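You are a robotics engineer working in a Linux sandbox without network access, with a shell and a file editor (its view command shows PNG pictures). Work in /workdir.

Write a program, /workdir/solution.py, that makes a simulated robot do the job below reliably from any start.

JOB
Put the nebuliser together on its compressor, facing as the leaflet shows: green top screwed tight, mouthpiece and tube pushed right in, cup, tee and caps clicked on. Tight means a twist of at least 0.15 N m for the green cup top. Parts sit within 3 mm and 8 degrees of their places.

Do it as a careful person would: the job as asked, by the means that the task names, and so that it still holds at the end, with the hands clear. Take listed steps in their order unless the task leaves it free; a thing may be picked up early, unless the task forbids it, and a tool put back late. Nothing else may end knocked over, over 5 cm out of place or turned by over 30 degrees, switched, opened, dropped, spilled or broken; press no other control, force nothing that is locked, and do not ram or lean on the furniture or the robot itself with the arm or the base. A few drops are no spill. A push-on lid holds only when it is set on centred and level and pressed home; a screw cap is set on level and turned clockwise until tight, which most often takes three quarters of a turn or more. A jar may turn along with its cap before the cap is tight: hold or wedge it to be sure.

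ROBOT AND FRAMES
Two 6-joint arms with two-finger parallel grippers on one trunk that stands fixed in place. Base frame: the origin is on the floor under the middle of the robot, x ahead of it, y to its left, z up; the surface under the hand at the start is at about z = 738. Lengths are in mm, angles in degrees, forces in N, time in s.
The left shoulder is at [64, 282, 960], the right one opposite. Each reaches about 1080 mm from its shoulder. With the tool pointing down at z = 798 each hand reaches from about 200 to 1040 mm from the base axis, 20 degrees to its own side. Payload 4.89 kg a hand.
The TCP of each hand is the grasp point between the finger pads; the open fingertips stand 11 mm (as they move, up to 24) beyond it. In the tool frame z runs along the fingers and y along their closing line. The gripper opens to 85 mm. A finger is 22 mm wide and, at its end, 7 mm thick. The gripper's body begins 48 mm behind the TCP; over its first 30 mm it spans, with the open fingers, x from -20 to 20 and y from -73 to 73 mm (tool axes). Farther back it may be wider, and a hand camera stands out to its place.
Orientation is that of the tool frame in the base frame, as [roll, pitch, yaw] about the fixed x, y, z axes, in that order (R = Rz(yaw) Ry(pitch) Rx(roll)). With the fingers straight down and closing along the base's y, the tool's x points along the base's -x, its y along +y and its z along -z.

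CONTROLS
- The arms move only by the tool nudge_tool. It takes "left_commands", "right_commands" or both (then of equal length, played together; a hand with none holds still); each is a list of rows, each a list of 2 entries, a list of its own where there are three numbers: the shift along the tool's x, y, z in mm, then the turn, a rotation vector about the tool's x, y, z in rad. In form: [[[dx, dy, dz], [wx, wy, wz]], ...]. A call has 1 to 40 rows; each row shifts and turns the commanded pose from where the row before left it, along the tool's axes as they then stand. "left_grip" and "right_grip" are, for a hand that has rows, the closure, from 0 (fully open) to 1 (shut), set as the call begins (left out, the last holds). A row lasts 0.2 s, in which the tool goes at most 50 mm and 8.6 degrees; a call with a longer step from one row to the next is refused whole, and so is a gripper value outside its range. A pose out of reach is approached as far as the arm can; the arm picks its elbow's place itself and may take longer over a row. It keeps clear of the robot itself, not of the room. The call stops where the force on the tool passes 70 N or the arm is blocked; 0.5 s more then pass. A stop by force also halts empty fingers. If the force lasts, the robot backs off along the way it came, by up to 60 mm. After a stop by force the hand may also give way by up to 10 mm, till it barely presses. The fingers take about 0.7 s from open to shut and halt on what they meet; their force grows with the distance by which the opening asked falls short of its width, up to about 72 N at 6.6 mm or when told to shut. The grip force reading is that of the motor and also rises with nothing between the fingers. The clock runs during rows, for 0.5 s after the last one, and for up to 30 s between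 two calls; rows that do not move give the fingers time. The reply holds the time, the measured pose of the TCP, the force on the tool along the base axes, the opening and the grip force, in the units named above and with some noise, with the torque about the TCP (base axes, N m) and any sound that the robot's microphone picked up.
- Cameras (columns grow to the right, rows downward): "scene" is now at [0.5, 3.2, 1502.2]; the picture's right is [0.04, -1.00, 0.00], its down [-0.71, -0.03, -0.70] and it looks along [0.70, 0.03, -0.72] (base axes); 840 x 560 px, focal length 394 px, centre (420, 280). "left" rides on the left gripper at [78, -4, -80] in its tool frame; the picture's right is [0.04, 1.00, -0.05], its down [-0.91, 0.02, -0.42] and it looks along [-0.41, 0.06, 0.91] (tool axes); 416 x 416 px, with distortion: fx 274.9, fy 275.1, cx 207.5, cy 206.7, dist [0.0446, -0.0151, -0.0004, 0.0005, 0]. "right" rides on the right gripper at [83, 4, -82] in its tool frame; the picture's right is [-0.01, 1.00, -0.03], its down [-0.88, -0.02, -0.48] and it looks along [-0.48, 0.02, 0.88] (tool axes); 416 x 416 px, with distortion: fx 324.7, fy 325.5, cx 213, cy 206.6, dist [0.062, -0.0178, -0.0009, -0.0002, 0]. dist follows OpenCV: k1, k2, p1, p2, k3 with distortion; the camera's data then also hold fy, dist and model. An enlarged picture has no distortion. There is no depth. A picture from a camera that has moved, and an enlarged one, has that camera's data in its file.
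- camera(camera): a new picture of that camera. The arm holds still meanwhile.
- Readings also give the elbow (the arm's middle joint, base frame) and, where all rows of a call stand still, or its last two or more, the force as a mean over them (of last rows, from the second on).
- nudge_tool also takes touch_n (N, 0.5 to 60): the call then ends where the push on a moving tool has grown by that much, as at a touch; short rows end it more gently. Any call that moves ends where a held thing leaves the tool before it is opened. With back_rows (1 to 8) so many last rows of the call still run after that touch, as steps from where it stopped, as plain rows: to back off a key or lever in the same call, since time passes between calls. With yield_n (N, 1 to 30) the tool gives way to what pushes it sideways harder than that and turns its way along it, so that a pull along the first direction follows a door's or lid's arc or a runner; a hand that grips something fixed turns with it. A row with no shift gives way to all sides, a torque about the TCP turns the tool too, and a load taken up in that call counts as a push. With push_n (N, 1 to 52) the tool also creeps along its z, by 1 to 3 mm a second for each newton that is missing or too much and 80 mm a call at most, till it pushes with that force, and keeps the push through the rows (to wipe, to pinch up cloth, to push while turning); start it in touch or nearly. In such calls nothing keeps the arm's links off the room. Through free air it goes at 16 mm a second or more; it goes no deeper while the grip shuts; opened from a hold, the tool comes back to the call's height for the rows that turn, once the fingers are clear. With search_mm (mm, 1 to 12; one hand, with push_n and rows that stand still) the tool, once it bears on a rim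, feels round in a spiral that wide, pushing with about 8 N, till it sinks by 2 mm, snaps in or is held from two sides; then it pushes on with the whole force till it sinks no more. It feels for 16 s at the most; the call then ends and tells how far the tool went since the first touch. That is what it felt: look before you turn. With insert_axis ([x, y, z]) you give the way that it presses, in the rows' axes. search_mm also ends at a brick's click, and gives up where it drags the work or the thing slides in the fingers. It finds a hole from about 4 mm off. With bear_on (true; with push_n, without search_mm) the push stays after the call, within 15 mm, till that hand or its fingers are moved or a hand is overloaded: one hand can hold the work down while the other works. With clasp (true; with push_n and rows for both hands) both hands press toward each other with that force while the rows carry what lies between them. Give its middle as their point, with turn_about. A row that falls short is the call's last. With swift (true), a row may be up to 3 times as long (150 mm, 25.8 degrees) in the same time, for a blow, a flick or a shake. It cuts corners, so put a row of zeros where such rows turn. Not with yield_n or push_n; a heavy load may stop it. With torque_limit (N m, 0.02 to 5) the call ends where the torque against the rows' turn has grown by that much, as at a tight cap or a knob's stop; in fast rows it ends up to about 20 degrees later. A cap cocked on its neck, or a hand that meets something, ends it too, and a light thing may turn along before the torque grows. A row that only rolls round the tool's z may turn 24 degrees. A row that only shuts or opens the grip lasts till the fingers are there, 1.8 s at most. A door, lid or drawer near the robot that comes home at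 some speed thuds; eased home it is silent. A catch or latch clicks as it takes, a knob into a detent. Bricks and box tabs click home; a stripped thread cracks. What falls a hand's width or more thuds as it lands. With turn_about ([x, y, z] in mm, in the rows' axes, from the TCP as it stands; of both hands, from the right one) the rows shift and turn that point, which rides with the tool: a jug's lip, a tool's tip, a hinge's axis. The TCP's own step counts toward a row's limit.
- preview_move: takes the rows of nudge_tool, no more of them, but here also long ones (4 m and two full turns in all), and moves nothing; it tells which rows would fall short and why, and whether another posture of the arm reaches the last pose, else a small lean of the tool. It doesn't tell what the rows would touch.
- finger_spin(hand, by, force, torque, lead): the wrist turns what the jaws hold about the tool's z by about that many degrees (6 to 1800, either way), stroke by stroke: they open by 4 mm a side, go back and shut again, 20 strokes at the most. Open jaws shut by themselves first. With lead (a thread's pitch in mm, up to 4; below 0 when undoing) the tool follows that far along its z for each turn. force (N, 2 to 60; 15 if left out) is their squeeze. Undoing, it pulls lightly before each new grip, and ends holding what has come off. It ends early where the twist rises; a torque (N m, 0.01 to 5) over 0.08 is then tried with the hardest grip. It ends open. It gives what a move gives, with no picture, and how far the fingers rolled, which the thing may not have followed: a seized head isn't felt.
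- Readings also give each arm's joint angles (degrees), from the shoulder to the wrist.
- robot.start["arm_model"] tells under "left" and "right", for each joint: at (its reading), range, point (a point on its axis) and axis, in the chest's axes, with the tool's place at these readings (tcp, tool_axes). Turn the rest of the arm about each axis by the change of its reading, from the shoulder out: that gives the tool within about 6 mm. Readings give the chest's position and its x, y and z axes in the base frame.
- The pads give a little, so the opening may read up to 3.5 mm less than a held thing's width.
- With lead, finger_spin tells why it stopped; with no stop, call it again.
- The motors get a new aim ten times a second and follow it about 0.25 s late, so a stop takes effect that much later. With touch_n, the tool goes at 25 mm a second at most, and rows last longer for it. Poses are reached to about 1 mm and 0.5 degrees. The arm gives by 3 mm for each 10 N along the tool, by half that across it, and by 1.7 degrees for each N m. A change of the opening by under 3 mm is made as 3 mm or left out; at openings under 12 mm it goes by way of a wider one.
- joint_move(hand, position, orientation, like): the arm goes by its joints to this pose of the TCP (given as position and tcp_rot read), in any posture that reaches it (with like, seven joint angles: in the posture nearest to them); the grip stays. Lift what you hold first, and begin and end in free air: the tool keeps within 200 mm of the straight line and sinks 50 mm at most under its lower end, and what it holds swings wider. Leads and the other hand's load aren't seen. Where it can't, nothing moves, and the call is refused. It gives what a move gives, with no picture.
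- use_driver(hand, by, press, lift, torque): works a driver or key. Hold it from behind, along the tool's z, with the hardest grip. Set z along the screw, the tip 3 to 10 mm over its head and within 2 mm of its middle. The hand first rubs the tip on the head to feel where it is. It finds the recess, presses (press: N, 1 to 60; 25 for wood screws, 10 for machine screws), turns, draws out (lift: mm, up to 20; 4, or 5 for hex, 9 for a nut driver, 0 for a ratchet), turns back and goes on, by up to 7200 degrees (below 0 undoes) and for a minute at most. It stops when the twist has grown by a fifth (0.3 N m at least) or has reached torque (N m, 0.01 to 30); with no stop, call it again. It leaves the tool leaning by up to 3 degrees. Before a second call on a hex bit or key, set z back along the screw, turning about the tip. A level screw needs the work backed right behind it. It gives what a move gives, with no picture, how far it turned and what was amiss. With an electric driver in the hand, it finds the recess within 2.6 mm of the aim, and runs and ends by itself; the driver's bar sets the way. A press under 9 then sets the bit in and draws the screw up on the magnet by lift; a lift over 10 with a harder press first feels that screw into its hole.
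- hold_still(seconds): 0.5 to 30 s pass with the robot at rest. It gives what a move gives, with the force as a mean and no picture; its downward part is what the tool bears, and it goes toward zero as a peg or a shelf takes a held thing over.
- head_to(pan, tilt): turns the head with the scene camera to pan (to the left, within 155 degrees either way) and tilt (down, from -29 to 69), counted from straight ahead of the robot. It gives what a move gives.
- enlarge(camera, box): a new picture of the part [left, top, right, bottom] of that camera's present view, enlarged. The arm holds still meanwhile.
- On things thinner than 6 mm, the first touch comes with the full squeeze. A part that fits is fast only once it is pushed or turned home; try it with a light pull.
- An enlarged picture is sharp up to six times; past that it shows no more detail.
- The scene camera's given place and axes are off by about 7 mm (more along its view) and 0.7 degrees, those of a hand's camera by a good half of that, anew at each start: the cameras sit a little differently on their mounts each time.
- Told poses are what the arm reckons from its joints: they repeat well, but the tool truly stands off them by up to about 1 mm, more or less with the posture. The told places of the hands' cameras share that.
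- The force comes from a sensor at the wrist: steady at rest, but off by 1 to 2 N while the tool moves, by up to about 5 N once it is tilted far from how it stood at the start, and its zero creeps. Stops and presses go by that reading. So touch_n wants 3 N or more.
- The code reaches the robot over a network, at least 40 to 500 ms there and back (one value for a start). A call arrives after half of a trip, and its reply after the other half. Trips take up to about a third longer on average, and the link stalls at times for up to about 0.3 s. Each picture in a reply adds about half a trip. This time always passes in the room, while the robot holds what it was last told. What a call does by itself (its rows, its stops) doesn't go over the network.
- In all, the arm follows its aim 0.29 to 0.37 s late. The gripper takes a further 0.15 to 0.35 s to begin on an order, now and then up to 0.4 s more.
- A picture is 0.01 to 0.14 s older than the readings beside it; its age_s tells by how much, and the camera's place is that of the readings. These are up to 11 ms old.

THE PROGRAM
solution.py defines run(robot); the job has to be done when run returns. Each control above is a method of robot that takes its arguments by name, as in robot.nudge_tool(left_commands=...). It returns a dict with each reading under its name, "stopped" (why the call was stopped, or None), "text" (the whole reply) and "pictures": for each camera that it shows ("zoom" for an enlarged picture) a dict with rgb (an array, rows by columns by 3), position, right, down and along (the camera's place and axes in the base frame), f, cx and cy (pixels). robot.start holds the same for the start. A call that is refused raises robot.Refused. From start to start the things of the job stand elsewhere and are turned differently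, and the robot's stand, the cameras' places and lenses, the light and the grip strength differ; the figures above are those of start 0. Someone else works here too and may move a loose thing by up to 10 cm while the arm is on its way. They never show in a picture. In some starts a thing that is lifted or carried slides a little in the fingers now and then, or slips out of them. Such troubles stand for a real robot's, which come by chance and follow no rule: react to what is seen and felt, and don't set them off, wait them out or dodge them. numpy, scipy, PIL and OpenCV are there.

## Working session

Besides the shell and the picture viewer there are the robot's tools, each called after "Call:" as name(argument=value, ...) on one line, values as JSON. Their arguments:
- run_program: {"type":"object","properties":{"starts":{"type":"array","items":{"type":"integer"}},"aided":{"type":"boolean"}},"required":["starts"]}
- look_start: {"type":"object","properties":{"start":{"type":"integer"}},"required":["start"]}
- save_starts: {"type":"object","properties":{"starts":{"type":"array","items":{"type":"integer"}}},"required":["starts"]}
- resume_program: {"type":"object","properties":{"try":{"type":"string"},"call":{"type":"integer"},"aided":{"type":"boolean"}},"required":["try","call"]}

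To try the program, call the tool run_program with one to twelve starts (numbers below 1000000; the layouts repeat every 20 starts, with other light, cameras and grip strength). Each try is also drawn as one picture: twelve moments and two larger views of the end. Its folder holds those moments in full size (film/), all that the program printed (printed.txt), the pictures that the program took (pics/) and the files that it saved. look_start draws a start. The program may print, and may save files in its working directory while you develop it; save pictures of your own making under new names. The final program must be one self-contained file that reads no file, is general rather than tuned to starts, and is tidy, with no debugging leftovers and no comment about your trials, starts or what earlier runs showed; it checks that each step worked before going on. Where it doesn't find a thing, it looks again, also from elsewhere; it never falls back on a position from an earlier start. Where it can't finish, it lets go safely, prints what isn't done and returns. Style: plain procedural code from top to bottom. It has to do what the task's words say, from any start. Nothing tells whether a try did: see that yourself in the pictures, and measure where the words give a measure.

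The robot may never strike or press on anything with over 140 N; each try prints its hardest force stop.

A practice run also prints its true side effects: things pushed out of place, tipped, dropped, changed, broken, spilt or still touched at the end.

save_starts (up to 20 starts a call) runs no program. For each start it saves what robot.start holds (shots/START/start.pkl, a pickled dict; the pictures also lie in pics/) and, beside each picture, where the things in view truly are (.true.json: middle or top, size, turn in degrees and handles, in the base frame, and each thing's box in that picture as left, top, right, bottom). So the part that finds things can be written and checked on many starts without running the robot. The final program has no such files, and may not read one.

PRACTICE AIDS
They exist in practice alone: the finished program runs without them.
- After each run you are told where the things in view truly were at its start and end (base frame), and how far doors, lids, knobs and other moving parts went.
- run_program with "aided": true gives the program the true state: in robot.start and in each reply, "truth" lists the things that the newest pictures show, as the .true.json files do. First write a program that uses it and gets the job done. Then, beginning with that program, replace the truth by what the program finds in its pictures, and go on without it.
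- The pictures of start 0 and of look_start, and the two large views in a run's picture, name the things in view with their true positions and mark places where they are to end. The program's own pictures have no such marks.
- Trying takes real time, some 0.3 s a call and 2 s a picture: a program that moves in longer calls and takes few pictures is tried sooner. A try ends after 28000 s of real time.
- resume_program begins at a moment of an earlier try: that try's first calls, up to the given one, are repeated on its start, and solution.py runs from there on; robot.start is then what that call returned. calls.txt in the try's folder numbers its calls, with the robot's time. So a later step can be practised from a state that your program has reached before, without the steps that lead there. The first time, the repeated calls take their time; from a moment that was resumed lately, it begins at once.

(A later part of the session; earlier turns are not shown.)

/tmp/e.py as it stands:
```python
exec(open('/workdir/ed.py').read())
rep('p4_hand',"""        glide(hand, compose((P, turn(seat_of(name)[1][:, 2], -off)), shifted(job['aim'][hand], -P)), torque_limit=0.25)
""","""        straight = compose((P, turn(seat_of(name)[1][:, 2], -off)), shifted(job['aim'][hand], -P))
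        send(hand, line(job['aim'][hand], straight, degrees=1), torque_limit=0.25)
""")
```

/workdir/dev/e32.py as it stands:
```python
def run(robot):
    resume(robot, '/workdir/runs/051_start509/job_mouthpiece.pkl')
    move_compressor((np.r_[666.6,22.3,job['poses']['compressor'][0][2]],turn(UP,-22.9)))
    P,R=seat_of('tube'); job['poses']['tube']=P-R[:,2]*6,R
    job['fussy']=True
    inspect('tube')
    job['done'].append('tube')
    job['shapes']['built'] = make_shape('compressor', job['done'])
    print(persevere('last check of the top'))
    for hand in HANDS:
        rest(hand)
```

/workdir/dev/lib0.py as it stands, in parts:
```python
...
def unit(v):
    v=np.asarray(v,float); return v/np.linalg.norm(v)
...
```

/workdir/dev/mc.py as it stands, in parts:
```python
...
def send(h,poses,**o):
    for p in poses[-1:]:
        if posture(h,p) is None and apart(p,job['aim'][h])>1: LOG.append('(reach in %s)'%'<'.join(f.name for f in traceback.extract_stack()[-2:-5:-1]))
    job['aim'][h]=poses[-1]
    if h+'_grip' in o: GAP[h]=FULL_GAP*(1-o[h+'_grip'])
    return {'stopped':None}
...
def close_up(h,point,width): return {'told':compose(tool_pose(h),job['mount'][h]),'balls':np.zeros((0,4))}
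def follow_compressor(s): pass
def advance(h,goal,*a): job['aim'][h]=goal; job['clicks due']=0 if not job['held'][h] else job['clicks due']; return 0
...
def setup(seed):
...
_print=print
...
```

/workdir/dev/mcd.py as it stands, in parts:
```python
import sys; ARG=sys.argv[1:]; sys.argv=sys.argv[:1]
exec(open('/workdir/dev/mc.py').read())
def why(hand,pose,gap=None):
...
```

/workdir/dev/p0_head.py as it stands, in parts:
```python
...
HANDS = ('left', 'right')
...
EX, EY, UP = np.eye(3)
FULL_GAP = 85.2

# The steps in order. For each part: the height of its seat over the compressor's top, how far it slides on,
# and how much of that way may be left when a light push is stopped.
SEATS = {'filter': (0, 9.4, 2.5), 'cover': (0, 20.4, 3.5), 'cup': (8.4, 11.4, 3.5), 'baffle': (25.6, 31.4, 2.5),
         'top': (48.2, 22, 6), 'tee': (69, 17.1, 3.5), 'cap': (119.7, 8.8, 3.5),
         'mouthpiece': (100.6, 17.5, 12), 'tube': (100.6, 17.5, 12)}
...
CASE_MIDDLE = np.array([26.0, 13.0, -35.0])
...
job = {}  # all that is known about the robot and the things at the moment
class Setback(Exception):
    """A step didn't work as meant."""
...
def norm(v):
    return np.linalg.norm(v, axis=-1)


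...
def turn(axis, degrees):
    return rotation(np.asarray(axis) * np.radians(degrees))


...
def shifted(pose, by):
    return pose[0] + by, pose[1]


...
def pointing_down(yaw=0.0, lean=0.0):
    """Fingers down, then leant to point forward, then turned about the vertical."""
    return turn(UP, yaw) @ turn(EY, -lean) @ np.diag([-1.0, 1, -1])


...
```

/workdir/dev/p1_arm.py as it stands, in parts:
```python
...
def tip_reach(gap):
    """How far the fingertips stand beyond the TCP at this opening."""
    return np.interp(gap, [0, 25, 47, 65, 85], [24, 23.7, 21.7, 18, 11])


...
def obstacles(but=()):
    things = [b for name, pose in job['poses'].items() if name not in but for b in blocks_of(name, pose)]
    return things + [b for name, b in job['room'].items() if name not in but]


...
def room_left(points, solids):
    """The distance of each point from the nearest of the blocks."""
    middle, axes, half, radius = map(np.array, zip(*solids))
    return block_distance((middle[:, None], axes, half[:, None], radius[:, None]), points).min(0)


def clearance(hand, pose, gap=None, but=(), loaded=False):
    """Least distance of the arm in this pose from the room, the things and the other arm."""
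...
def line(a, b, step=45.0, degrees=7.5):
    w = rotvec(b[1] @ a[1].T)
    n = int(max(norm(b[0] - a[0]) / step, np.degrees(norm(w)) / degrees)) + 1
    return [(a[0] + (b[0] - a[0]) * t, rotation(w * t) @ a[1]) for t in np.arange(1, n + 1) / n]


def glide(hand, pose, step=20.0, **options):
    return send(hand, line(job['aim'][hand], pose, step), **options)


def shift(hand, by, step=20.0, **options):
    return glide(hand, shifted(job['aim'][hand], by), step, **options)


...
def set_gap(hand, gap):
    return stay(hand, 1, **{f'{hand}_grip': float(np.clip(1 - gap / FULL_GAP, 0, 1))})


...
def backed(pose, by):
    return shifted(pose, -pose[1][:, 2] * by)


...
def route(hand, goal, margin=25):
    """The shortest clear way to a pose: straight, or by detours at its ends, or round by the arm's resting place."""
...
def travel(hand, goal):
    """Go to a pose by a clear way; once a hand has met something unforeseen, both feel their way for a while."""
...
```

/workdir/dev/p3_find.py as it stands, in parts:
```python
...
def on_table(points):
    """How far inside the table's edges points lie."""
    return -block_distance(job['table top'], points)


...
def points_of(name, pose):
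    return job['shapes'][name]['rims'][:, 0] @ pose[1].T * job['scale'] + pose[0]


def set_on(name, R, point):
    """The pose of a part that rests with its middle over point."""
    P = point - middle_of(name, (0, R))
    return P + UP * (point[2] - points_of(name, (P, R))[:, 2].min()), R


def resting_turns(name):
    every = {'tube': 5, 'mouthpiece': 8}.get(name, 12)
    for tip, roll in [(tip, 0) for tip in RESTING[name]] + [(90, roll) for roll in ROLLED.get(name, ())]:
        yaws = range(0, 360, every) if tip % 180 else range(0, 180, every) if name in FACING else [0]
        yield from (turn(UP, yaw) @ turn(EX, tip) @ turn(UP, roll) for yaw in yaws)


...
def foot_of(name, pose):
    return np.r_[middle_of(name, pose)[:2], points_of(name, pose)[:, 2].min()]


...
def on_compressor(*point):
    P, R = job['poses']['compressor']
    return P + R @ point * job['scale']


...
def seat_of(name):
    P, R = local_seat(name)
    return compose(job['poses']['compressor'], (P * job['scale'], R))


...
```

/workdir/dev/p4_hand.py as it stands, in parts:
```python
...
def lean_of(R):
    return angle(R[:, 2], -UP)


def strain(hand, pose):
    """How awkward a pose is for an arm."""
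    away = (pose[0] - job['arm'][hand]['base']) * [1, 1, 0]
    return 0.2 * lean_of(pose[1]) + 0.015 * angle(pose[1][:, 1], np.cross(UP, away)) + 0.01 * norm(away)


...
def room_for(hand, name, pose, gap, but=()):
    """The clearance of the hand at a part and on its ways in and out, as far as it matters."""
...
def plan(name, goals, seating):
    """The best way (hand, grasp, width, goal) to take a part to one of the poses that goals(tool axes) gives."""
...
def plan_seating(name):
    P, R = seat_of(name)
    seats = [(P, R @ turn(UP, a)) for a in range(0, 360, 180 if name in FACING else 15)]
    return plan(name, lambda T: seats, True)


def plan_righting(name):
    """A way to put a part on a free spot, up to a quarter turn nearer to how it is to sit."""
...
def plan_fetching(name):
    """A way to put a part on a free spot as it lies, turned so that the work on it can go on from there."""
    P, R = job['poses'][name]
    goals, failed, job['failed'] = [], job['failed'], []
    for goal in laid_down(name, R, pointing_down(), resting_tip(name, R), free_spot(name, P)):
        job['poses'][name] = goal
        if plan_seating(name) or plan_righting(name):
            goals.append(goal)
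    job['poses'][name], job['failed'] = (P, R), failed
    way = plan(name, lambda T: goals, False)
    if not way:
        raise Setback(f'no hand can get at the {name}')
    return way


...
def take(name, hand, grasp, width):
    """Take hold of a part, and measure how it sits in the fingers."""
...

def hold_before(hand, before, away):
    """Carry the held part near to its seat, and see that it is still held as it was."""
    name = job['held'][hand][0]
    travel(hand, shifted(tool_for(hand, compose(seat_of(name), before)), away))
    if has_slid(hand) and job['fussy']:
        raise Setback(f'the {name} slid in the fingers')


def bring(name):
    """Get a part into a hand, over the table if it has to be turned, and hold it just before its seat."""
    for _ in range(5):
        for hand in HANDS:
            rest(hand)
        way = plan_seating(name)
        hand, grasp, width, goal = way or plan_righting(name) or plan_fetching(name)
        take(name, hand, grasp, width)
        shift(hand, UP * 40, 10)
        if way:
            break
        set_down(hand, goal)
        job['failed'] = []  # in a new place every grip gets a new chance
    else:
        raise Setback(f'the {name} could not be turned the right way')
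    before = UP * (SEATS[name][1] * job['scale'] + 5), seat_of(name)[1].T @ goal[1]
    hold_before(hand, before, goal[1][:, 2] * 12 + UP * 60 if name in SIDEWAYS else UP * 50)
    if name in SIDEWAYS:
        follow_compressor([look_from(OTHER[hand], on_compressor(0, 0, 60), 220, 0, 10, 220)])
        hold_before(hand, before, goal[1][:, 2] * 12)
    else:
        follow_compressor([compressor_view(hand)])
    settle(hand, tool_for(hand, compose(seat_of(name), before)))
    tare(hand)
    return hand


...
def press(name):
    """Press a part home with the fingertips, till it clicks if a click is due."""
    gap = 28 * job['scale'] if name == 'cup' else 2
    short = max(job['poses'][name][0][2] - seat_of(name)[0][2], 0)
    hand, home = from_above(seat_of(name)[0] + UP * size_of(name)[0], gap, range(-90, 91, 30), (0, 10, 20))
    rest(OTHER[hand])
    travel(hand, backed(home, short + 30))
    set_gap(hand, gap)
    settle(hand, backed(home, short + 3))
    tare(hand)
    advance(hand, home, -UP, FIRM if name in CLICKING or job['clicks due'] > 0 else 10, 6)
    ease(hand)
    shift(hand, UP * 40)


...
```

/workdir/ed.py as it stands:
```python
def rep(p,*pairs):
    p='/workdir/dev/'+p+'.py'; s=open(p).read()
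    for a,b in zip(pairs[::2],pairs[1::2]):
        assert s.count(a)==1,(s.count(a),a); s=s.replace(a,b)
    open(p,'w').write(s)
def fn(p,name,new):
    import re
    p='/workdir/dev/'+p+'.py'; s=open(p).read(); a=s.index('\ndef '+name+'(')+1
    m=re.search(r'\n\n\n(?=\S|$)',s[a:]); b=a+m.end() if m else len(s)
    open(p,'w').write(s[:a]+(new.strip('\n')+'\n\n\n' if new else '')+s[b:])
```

View /tmp/m.png

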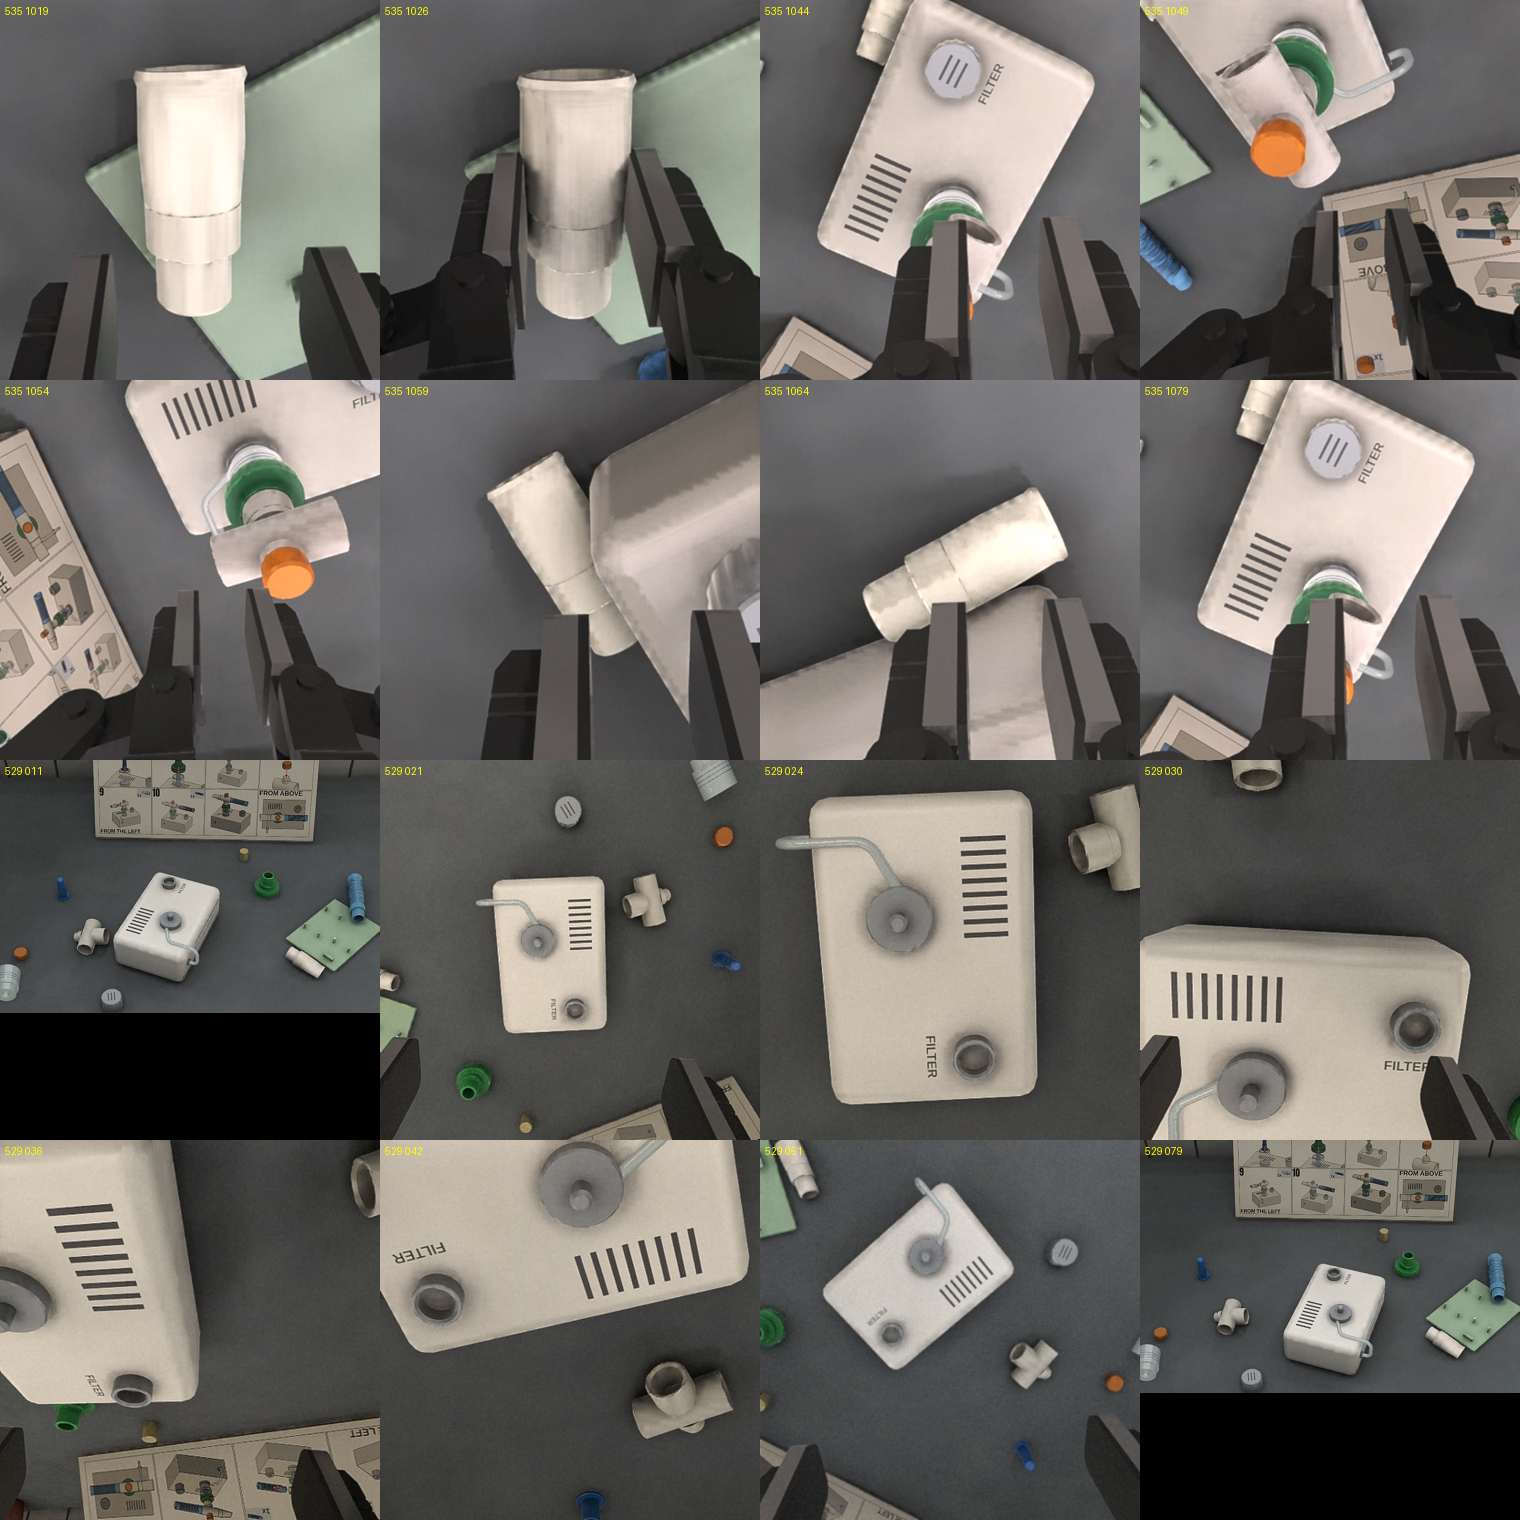

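```bash
cd /workdir && mkdir -p keep/v5 && cp dev/p[0-9]_*.py keep/v5/ && python3 - <<'E'
exec(open('/workdir/ed.py').read())
rep('p4_hand',
"""    way = plan(name, lambda T: goals, False)
    if not way:
        raise Setback(f'no hand can get at the {name}')
    return way
""",
'''    return plan(name, lambda T: goals, False)


def lanes(name):
    """Free straight ways on which a part can slide: their merit, the place behind the part, and the shift."""
    points, foot = points_of(name, job['poses'][name])[::4], foot_of(name, job['poses'][name])
    others = obstacles((name, 'table'))
    for heading in range(0, 360, 15):
        way = turn(UP, heading) @ job['poses']['compressor'][1][:, 0]
        for far in range(20, 170, 20):
            if room_left(points + way * far, others).min() < min(room_left(points, others).min() - 2, 0):
                break
            end = foot + way * far
            room = min(room_left(end[None] + UP * 10, others)[0], on_table(end) / 2, 65)
            yield room - 0.1 * far, foot + way * (((points - foot) @ way).min() - 22), way * far


def plan_shoving(name):
    """The best way (hand, start, end) for the shut fingers to slide a part to where it has room."""
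    options = []
    for (merit, place, by), hand, yaw, lean in product(lanes(name), HANDS, (0, 90, 180, 270), (0, 20, -20, 40, -40)):
        R = pointing_down(np.degrees(np.arctan2(by[1], by[0])) + yaw, lean)
        start = backed((place + UP * (4 + 11 * abs(R[2, 0])), R), tip_reach(SHUT))
        options.append((merit - strain(hand, start), hand, start, shifted(start, by)))
    for _, hand, start, end in sorted(options, key=lambda option: -option[0]):
        if (all(room_for(hand, name, pose, SHUT) > 2 for pose in line(start, end, 15))
                and clearance(hand, start, SHUT, ('table',)) > 2 and route(hand, backed(start, 50), 10)):
            return hand, start, end
    raise Setback(f'no hand can get at the {name}')
''',
'''def hold_before(hand, before, away):''',
'''def shove(name):
    """Slide a part gently out of a place where the fingers can't close on it; it then has to be found anew."""
    hand, start, end = plan_shoving(name)
    set_gap(hand, SHUT)
    travel(hand, backed(start, 50))
    del job['poses'][name]
    job['failed'] = []
    send(hand, line(job['aim'][hand], start, 5) + line(start, end, 5), touch_n=4)
    glide(hand, backed(shifted(job['aim'][hand], 3 * unit(start[0] - end[0])), 50), 12)


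def hold_before(hand, before, away):''',
"""        hand, grasp, width, goal = way or plan_righting(name) or plan_fetching(name)
        take(name, hand, grasp, width)
        shift(hand, UP * 40, 10)
        if way:
""","""        way = direct or plan_righting(name) or plan_fetching(name)
        if not way:
            shove(name)
            raise Setback(f'the {name} had to be slid clear')
        hand, grasp, width, goal = way
        take(name, hand, grasp, width)
        shift(hand, UP * 40, 10)
        if direct:
""",
"        way = plan_seating(name)\n","        direct = plan_seating(name)\n",
"if name == 'cup' else 2\n","if name == 'cup' else SHUT\n")
rep('p0_head',"FULL_GAP = 85.2\n","FULL_GAP = 85.2\nSHUT = 2  # the opening of fingers that push as one\n")
E
cat > dev/mc2.py <<'E'
# offline: parts dropped against other things
import sys
args=sys.argv[1:]; sys.argv=sys.argv[:1]
exec(open('/workdir/dev/mc.py').read())
S=list(SEATS)
for seed in range(int(args[0]),int(args[1])):
    setup(seed); rng=np.random.default_rng(seed+7)
    n=rng.choice(S+['tee','mouthpiece','tube']); n=str(n)
    job['done']=S[:S.index(n)]
    for d in job['done']: job['poses'][d]=seat_of(d)
    turns=list(resting_turns(n)); near='compressor' if rng.random()<.7 or 'rack' not in job['poses'] else 'rack'
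    for k in range(5000):
        R=turns[rng.integers(len(turns))]
        c=on_compressor(*CASE_MIDDLE) if near=='compressor' else job['poses']['rack'][0]
        pose=set_on(n,R,np.r_[c[:2]+rng.uniform(-170,170,2),job['table']])
        if 0<room_left(points_of(n,pose),obstacles((n,'table'))).min()<5: break
    job['poses'][n]=pose; out=[]; t=time.time()
    for k in range(4):
        if plan_seating(n) or plan_righting(n) or plan_fetching(n): out.append('grip'); break
        try: h,a,b=plan_shoving(n)
        except Setback: out.append('STUCK'); break
        out.append('shove %.0f lean %.0f'%(norm(b[0]-a[0]),lean_of(a[1]))); job['poses'][n]=shifted(job['poses'][n],(b[0]-a[0])-10*unit(b[0]-a[0]))
    _print(seed,n,near,out,'%.0fs'%(time.time()-t),flush=True)
E
(timeout 500 python3 dev/mc2.py 0 100 > /tmp/mca.log 2>&1 &) ; timeout 500 python3 dev/mc2.py 100 200 > /tmp/mcb.log 2>&1; sleep 5; cat /tmp/mca.log /tmp/mcb.log | wc -l; cat /tmp/mca.log /tmp/mcb.log | grep -v "\['grip'\]"
```

```text
200
0 tube rack ['STUCK'] 6s
9 cap compressor ['shove 100 lean 40', 'grip'] 8s
16 filter compressor ['shove 20 lean 20', 'shove 20 lean 40', 'shove 20 lean 40', 'shove 20 lean 40'] 23s
17 top compressor ['shove 60 lean 40', 'grip'] 6s
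20 filter compressor ['shove 20 lean 40', 'STUCK'] 9s
22 tube compressor ['STUCK'] 9s
24 cap compressor ['shove 100 lean 20', 'grip'] 8s
26 mouthpiece compressor ['shove 120 lean 0', 'grip'] 14s
29 top compressor ['shove 60 lean 0', 'grip'] 7s
33 cap compressor ['shove 20 lean 40', 'STUCK'] 14s
36 cap compressor ['shove 100 lean 20', 'grip'] 9s
42 filter compressor ['shove 60 lean 20', 'grip'] 6s
50 filter compressor ['shove 40 lean 20', 'grip'] 6s
64 tube compressor ['shove 80 lean 40', 'grip'] 13s
65 tube compressor ['shove 20 lean 20', 'shove 20 lean 40', 'shove 100 lean 20', 'grip'] 28s
69 cap rack ['shove 20 lean 40', 'STUCK'] 12s
72 cover compressor ['STUCK'] 7s
74 filter compressor ['shove 100 lean 20', 'grip'] 9s
81 cap rack ['shove 100 lean 20', 'grip'] 5s
87 filter rack ['shove 60 lean 0', 'grip'] 9s
90 cover compressor ['shove 160 lean 40', 'grip'] 5s
96 cap compressor ['shove 20 lean 40', 'shove 20 lean 40', 'STUCK'] 22s
100 cover compressor ['shove 140 lean 20', 'grip'] 4s
103 mouthpiece compressor ['shove 100 lean 20', 'grip'] 18s
106 baffle compressor ['shove 60 lean 0', 'grip'] 9s
108 mouthpiece compressor ['shove 20 lean 20', 'shove 20 lean 20', 'shove 20 lean 20', 'shove 20 lean 20'] 43s
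113 baffle compressor ['shove 20 lean 40', 'grip'] 5s
119 baffle rack ['shove 20 lean 20', 'grip'] 17s
120 cap compressor ['shove 100 lean 40', 'grip'] 9s
135 filter compressor ['shove 80 lean 20', 'grip'] 5s
139 mouthpiece compressor ['shove 80 lean 20', 'grip'] 6s
142 baffle compressor ['shove 160 lean 0', 'grip'] 5s
147 baffle compressor ['shove 100 lean 20', 'grip'] 9s
155 cap compressor ['shove 160 lean 40', 'grip'] 4s
157 cap compressor ['shove 160 lean 20', 'grip'] 9s
167 top rack ['STUCK'] 5s
168 tube compressor ['shove 100 lean 40', 'grip'] 10s
171 cap compressor ['STUCK'] 7s
178 baffle compressor ['shove 40 lean 20', 'shove 40 lean 0', 'grip'] 13s
180 cap compressor ['STUCK'] 4s
182 top compressor ['shove 40 lean 0', 'grip'] 8s
183 baffle compressor ['shove 20 lean 0', 'shove 20 lean 0', 'shove 20 lean 20', 'STUCK'] 18s
186 mouthpiece compressor ['shove 20 lean 20', 'shove 20 lean 20', 'shove 20 lean 20', 'shove 20 lean 20'] 37s
188 baffle compressor ['shove 120 lean 20', 'grip'] 5s
193 filter compressor ['STUCK'] 6s
196 baffle compressor ['shove 20 lean 20', 'shove 20 lean 20', 'shove 20 lean 20', 'shove 20 lean 20'] 26s
198 cap compressor ['shove 80 lean 40', 'grip'] 9s
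199 cap compressor ['shove 140 lean 20', 'grip'] 9s
```

```bash
cd /workdir && ls && cmp solution.py keep/final5.py && wc -l solution.py dev/p*.py && ls runs | tail -20
```

```text
b.sh
dev
ed.py
keep
lg.sh
mont.py
pics
runs
shots
solution.py
start0
  1878 solution.py
   189 dev/p0_head.py
   342 dev/p1_arm.py
   264 dev/p2_fit.py
   460 dev/p3_find.py
   557 dev/p4_hand.py
   107 dev/p5_run.py
  3797 total
049_start519
051_start509
051_start512
051_start516
052_start512
053_start512
054_start512
055_start509
056_start500
056_start501
056_start502
056_start503
056_start504
056_start505
056_start506
056_start507
056_start529
056_start532
056_start535
056_start549
```

```bash
cd /workdir && for f in p0_head p1_arm p2_fit p3_find p4_hand p5_run; do diff keep/v5/$f.py dev/$f.py; done; cat b.sh; cat dev/dbg.py; cat dev/e32.py; cat dev/mc2.py
```

```text
21a22
> SHUT = 2  # the opening of fingers that push as one
165,168c165,193
<     way = plan(name, lambda T: goals, False)
<     if not way:
<         raise Setback(f'no hand can get at the {name}')
<     return way
---
>     return plan(name, lambda T: goals, False)
> 
> 
> def lanes(name):
>     """Free straight ways on which a part can slide: their merit, the place behind the part, and the shift."""
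>     points, foot = points_of(name, job['poses'][name])[::4], foot_of(name, job['poses'][name])
>     others = obstacles((name, 'table'))
>     for heading in range(0, 360, 15):
>         way = turn(UP, heading) @ job['poses']['compressor'][1][:, 0]
>         for far in range(20, 170, 20):
>             if room_left(points + way * far, others).min() < min(room_left(points, others).min() - 2, 0):
>                 break
>             end = foot + way * far
>             room = min(room_left(end[None] + UP * 10, others)[0], on_table(end) / 2, 65)
>             yield room - 0.1 * far, foot + way * (((points - foot) @ way).min() - 22), way * far
> 
> 
> def plan_shoving(name):
>     """The best way (hand, start, end) for the shut fingers to slide a part to where it has room."""
>     options = []
>     for (merit, place, by), hand, yaw, lean in product(lanes(name), HANDS, (0, 90, 180, 270), (0, 20, -20, 40, -40)):
>         R = pointing_down(np.degrees(np.arctan2(by[1], by[0])) + yaw, lean)
>         start = backed((place + UP * (4 + 11 * abs(R[2, 0])), R), tip_reach(SHUT))
>         options.append((merit - strain(hand, start), hand, start, shifted(start, by)))
>     for _, hand, start, end in sorted(options, key=lambda option: -option[0]):
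>         if (all(room_for(hand, name, pose, SHUT) > 2 for pose in line(start, end, 15))
>                 and clearance(hand, start, SHUT, ('table',)) > 2 and route(hand, backed(start, 50), 10)):
>             return hand, start, end
>     raise Setback(f'no hand can get at the {name}')
273a299,309
> def shove(name):
>     """Slide a part gently out of a place where the fingers can't close on it; it then has to be found anew."""
>     hand, start, end = plan_shoving(name)
>     set_gap(hand, SHUT)
>     travel(hand, backed(start, 50))
>     del job['poses'][name]
>     job['failed'] = []
>     send(hand, line(job['aim'][hand], start, 5) + line(start, end, 5), touch_n=4)
>     glide(hand, backed(shifted(job['aim'][hand], 3 * unit(start[0] - end[0])), 50), 12)
> 
> 
287,288c323,328
<         way = plan_seating(name)
<         hand, grasp, width, goal = way or plan_righting(name) or plan_fetching(name)
---
>         direct = plan_seating(name)
>         way = direct or plan_righting(name) or plan_fetching(name)
>         if not way:
>             shove(name)
>             raise Setback(f'the {name} had to be slid clear')
>         hand, grasp, width, goal = way
291c331
<         if way:
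---
>         if direct:
361c401
<     gap = 28 * job['scale'] if name == 'cup' else 2
---
>     gap = 28 * job['scale'] if name == 'cup' else SHUT
cd /workdir; cat dev/p[0-9]_*.py dev/dbg.py $(for e in "$@"; do echo dev/$e.py; done) > solution.py
# ---- development only
import sys, pickle, time as _time
np.set_printoptions(precision=2,suppress=True,linewidth=170)
TN={'felt filter':'filter','blue jet baffle':'baffle','filter cover':'cover','orange valve cap':'cap','nebuliser cup':'cup','green cup top':'top','white tee piece':'tee','mouthpiece':'mouthpiece','ribbed tube':'tube','nebuliser compressor':'compressor'}
STD=('stops so far','left_','right_','time_s','chest','head pan','left joints','right joints')
def extra(r): return ' | '.join(l for l in r['text'].split('\n') if not l.startswith(STD))
def rep(tag,hand,r):
    print(tag,reading(hand,'position'),'F',reading(hand,'wrist_force'),'T',reading(hand,'wrist_torque'),'gap',reading(hand,'finger_gap'),reading(hand,'finger_force'),'::',extra(r))
def dump(fn):
    pickle.dump({k:v for k,v in job.items() if k not in('robot','shapes')},open(fn,'wb'))

_send=send
def send(hand,poses,**o):
    r=_send(hand,poses,**o)
    d=tool_pose(hand)[0]-poses[-1][0]
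    if not o and norm(d)>4 and len(poses)>3 and sys._getframe(1).f_code.co_name=='travel': print('OFF',hand,len(poses),d,np.degrees(rotvec(tool_pose(hand)[1]@poses[-1][1].T)),r[hand+'_joint angles'],extra(r))
    return r
def resume(robot,fn):
    import sys; sys.stdout=open('log.txt','w',buffering=1)
    job.update(pickle.load(open(fn,'rb'))); job['robot']=robot; job['clicks due']=0
    job['shapes'] = {name: make_shape(name) for name in [*SECTIONS, 'compressor']}; job['shapes']['built']=make_shape('compressor',job['done'])
    call('hold_still',seconds=.5); job['aim']={h:tool_pose(h) for h in HANDS}

SAVED=[]
def slim(s): return {k:(np.clip(v,0,255).astype('u1') if k=='rgb' else v) for k,v in s.items() if k!='log'}
def fat(s): return dict(s,log=cv2.GaussianBlur(np.log(s['rgb'].astype(np.float32) + 20), (0, 0), 1.0))
def tilt_yaw(R): return round(angle(R[:,2],UP)),round(np.degrees(np.arctan2(R[1,0],R[0,0])))
def wrap(fn,after):
    f=globals()[fn]
    def g(*a,**k):
        t=_time.process_time(); r=f(*a,**k)
        try: after(r,_time.process_time()-t,*a,**k)
        except Exception as e: print('DBG',fn,repr(e))
        return r
    globals()[fn]=g
def _rec(r,t,name,shots,point,reach):
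    print('   rec',name,shots[0]['camera'],len(shots),point.round(),'->',middle_of(name,r[0]).round(1),tilt_yaw(r[0][1]),'%.2f col %.2f %.1fs'%(r[1],colour_share(name,r[0],shots),t))
    if len(shots)>1: SAVED.append(('rec',name,[slim(s) for s in shots],point,reach,r))
wrap('recognise',_rec)
wrap('overview',lambda r,t:SAVED.append(('scene',slim(r))))
wrap('wide_view',lambda r,t,p:SAVED.append(('wide',slim(r))))
def _cal(r,t,shots,sp): print('cal %.2f %.1fs'%(r,t),'%.4f'%job['scale'],job['poses']['compressor'][0],*[job['camera error'][h]*[1,1,1,57,57,57] for h in HANDS]); SAVED.append(('cal',[slim(s) for s in shots]))
wrap('calibrate',_cal)

def _sv(tag,shots): SAVED.append((tag,job['readings']['time_s'],[slim(s) for s in shots]))
def _rel(name,pose):
    P,R=compose(inverse(seat_of(name)),pose); return '%s ax %s yaw %.1f'%(P.round(1),np.degrees(R[:2,2]).round(1),(np.degrees(np.arctan2(R[1,0],R[0,0]))+90)%180-90)
def _fit(r,t,name,pose,shots,*a,**k):
    import sys; f=sys._getframe(2); who=f.f_code.co_name
    if who[0]=='<' and f.f_back: who=f.f_back.f_code.co_name
    if who in('recognise','<module>'): return
    h=shots[0]['camera']; A=tool_pose(h)[1] if name in SEATS and h!='scene' else np.eye(3)
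    print('   fit',who,name,'d',((r[0][0]-pose[0])@A).round(1),np.degrees(rotvec(r[0][1]@pose[1].T)@A).round(1),'%.2f'%r[1],_rel(name,r[0]) if who=='inspect' else '')
    SAVED.append(('fit',who,name,pose,r,[slim(s) for s in shots],job['readings']['time_s'],list(job['done']),job['poses']['compressor'],A))
wrap('fit',_fit)
NC=[0]; TR={}
def truths():
    if 'compressor' not in TR: return ''
    c=TR['compressor']
    return 'comp %s %s '%(c['centre'],c.get('yaw'))+' '.join('%s:%s'%(n,(TR[n].get('yaw',0)-c.get('yaw',0))%360) for n in job['done'] if n in TR and n in('cover','cup','top','tee','mouthpiece'))
def _call(r,t,c,**k):
    NC[0]+=1
    for x in r.get('truth') or []: TR[TN.get(x['name'],x['name'])]=x
    if c=='nudge_tool' and extra(r).strip(): print('   !',NC[0],extra(r)[:200])
wrap('call',_call)
def _plan(r,t,name,goals,seating):
    if sys._getframe(3).f_code.co_name=='plan_fetching' and sys._getframe(2).f_code.co_name!='plan_fetching': return
    if not r: return print('  plan',name,seating,'none %.1fs'%t)
    h,g,wd,goal=r; ih=compose(inverse(job['poses'][name]),backed(g,-tip_reach(wd)))
    print('  plan',NC[0],name,'seat' if seating else 'transfer',h,'lean %.0f>%.0f'%(lean_of(g[1]),lean_of(goal[1]@ih[1])),'tip',ih[0].round(1),'room %.1f'%room_for(h,name,g,wd+10))
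wrap('plan',_plan)
wrap('close_on',lambda r,t,h,n,g,w,*a:print('  grip',n,'%.1f'%(reading(h,'finger_gap')-w),reading(h,'finger_force')))
wrap('advance',lambda r,t,h,g,way,most,b:print('  adv',NC[0],most,'short %.1f F %.1f aside %.1f'%(r,-felt(h)@way,norm(np.cross(felt(h),way)))))
wrap('roll',lambda r,t,h,d,s,**k:print('    roll',d,'T %.2f z %.1f'%(twist(h),tool_pose(h)[0][2]-way_home(h)[0][0][2] if job['held'][h] else 0),felt(h).round(1)))
wrap('brace',lambda r,t,h,p:print('  brace',h,tool_pose(h)[1][:,2]@job['poses']['compressor'][1],felt(h)))
wrap('hold_against',lambda r,t:[print('      push',((seat_of(n)[0]-compose(tool_pose(OTHER[h]),ih)[0])@seat_of(n)[1]).round(1),(felt(OTHER[h])@seat_of(n)[1]).round(),'brace',((tool_pose(h)[0]-p)@seat_of(n)[1]).round(1),(felt(h)@seat_of(n)[1]).round()) for h,p in job['bracing'].items() for n,ih in [job['held'][OTHER[h]]]])
wrap('put_on',lambda r,t,n:(print('DONE',n,NC[0],job['readings']['time_s'],truths()),dump(f'job_{n}.pkl')))
_run=run
def run(robot):
    import sys; sys.stdout=open('log.txt','w',buffering=1)
    try: _run(robot)
    finally:
        job['saved']=SAVED; dump('job.pkl')
        sys.__stdout__.write(''.join(l for l in open('log.txt') if l.split(':')[0] in SEATS or l.startswith(('Not','The','last'))))

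def run(robot):
    resume(robot, '/workdir/runs/051_start509/job_mouthpiece.pkl')
    move_compressor((np.r_[666.6,22.3,job['poses']['compressor'][0][2]],turn(UP,-22.9)))
    P,R=seat_of('tube'); job['poses']['tube']=P-R[:,2]*6,R
    job['fussy']=True
    inspect('tube')
    job['done'].append('tube')
    job['shapes']['built'] = make_shape('compressor', job['done'])
    print(persevere('last check of the top'))
    for hand in HANDS:
        rest(hand)
# offline: parts dropped against other things
import sys
args=sys.argv[1:]; sys.argv=sys.argv[:1]
exec(open('/workdir/dev/mc.py').read())
S=list(SEATS)
for seed in range(int(args[0]),int(args[1])):
    setup(seed); rng=np.random.default_rng(seed+7)
    n=rng.choice(S+['tee','mouthpiece','tube']); n=str(n)
    job['done']=S[:S.index(n)]
    for d in job['done']: job['poses'][d]=seat_of(d)
    turns=list(resting_turns(n)); near='compressor' if rng.random()<.7 or 'rack' not in job['poses'] else 'rack'
    for k in range(5000):
        R=turns[rng.integers(len(turns))]
        c=on_compressor(*CASE_MIDDLE) if near=='compressor' else job['poses']['rack'][0]
        pose=set_on(n,R,np.r_[c[:2]+rng.uniform(-170,170,2),job['table']])
        if 0<room_left(points_of(n,pose),obstacles((n,'table'))).min()<5: break
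    job['poses'][n]=pose; out=[]; t=time.time()
    for k in range(4):
        if plan_seating(n) or plan_righting(n) or plan_fetching(n): out.append('grip'); break
        try: h,a,b=plan_shoving(n)
        except Setback: out.append('STUCK'); break
        out.append('shove %.0f lean %.0f'%(norm(b[0]-a[0]),lean_of(a[1]))); job['poses'][n]=shifted(job['poses'][n],(b[0]-a[0])-10*unit(b[0]-a[0]))
    _print(seed,n,near,out,'%.0fs'%(time.time()-t),flush=True)
```

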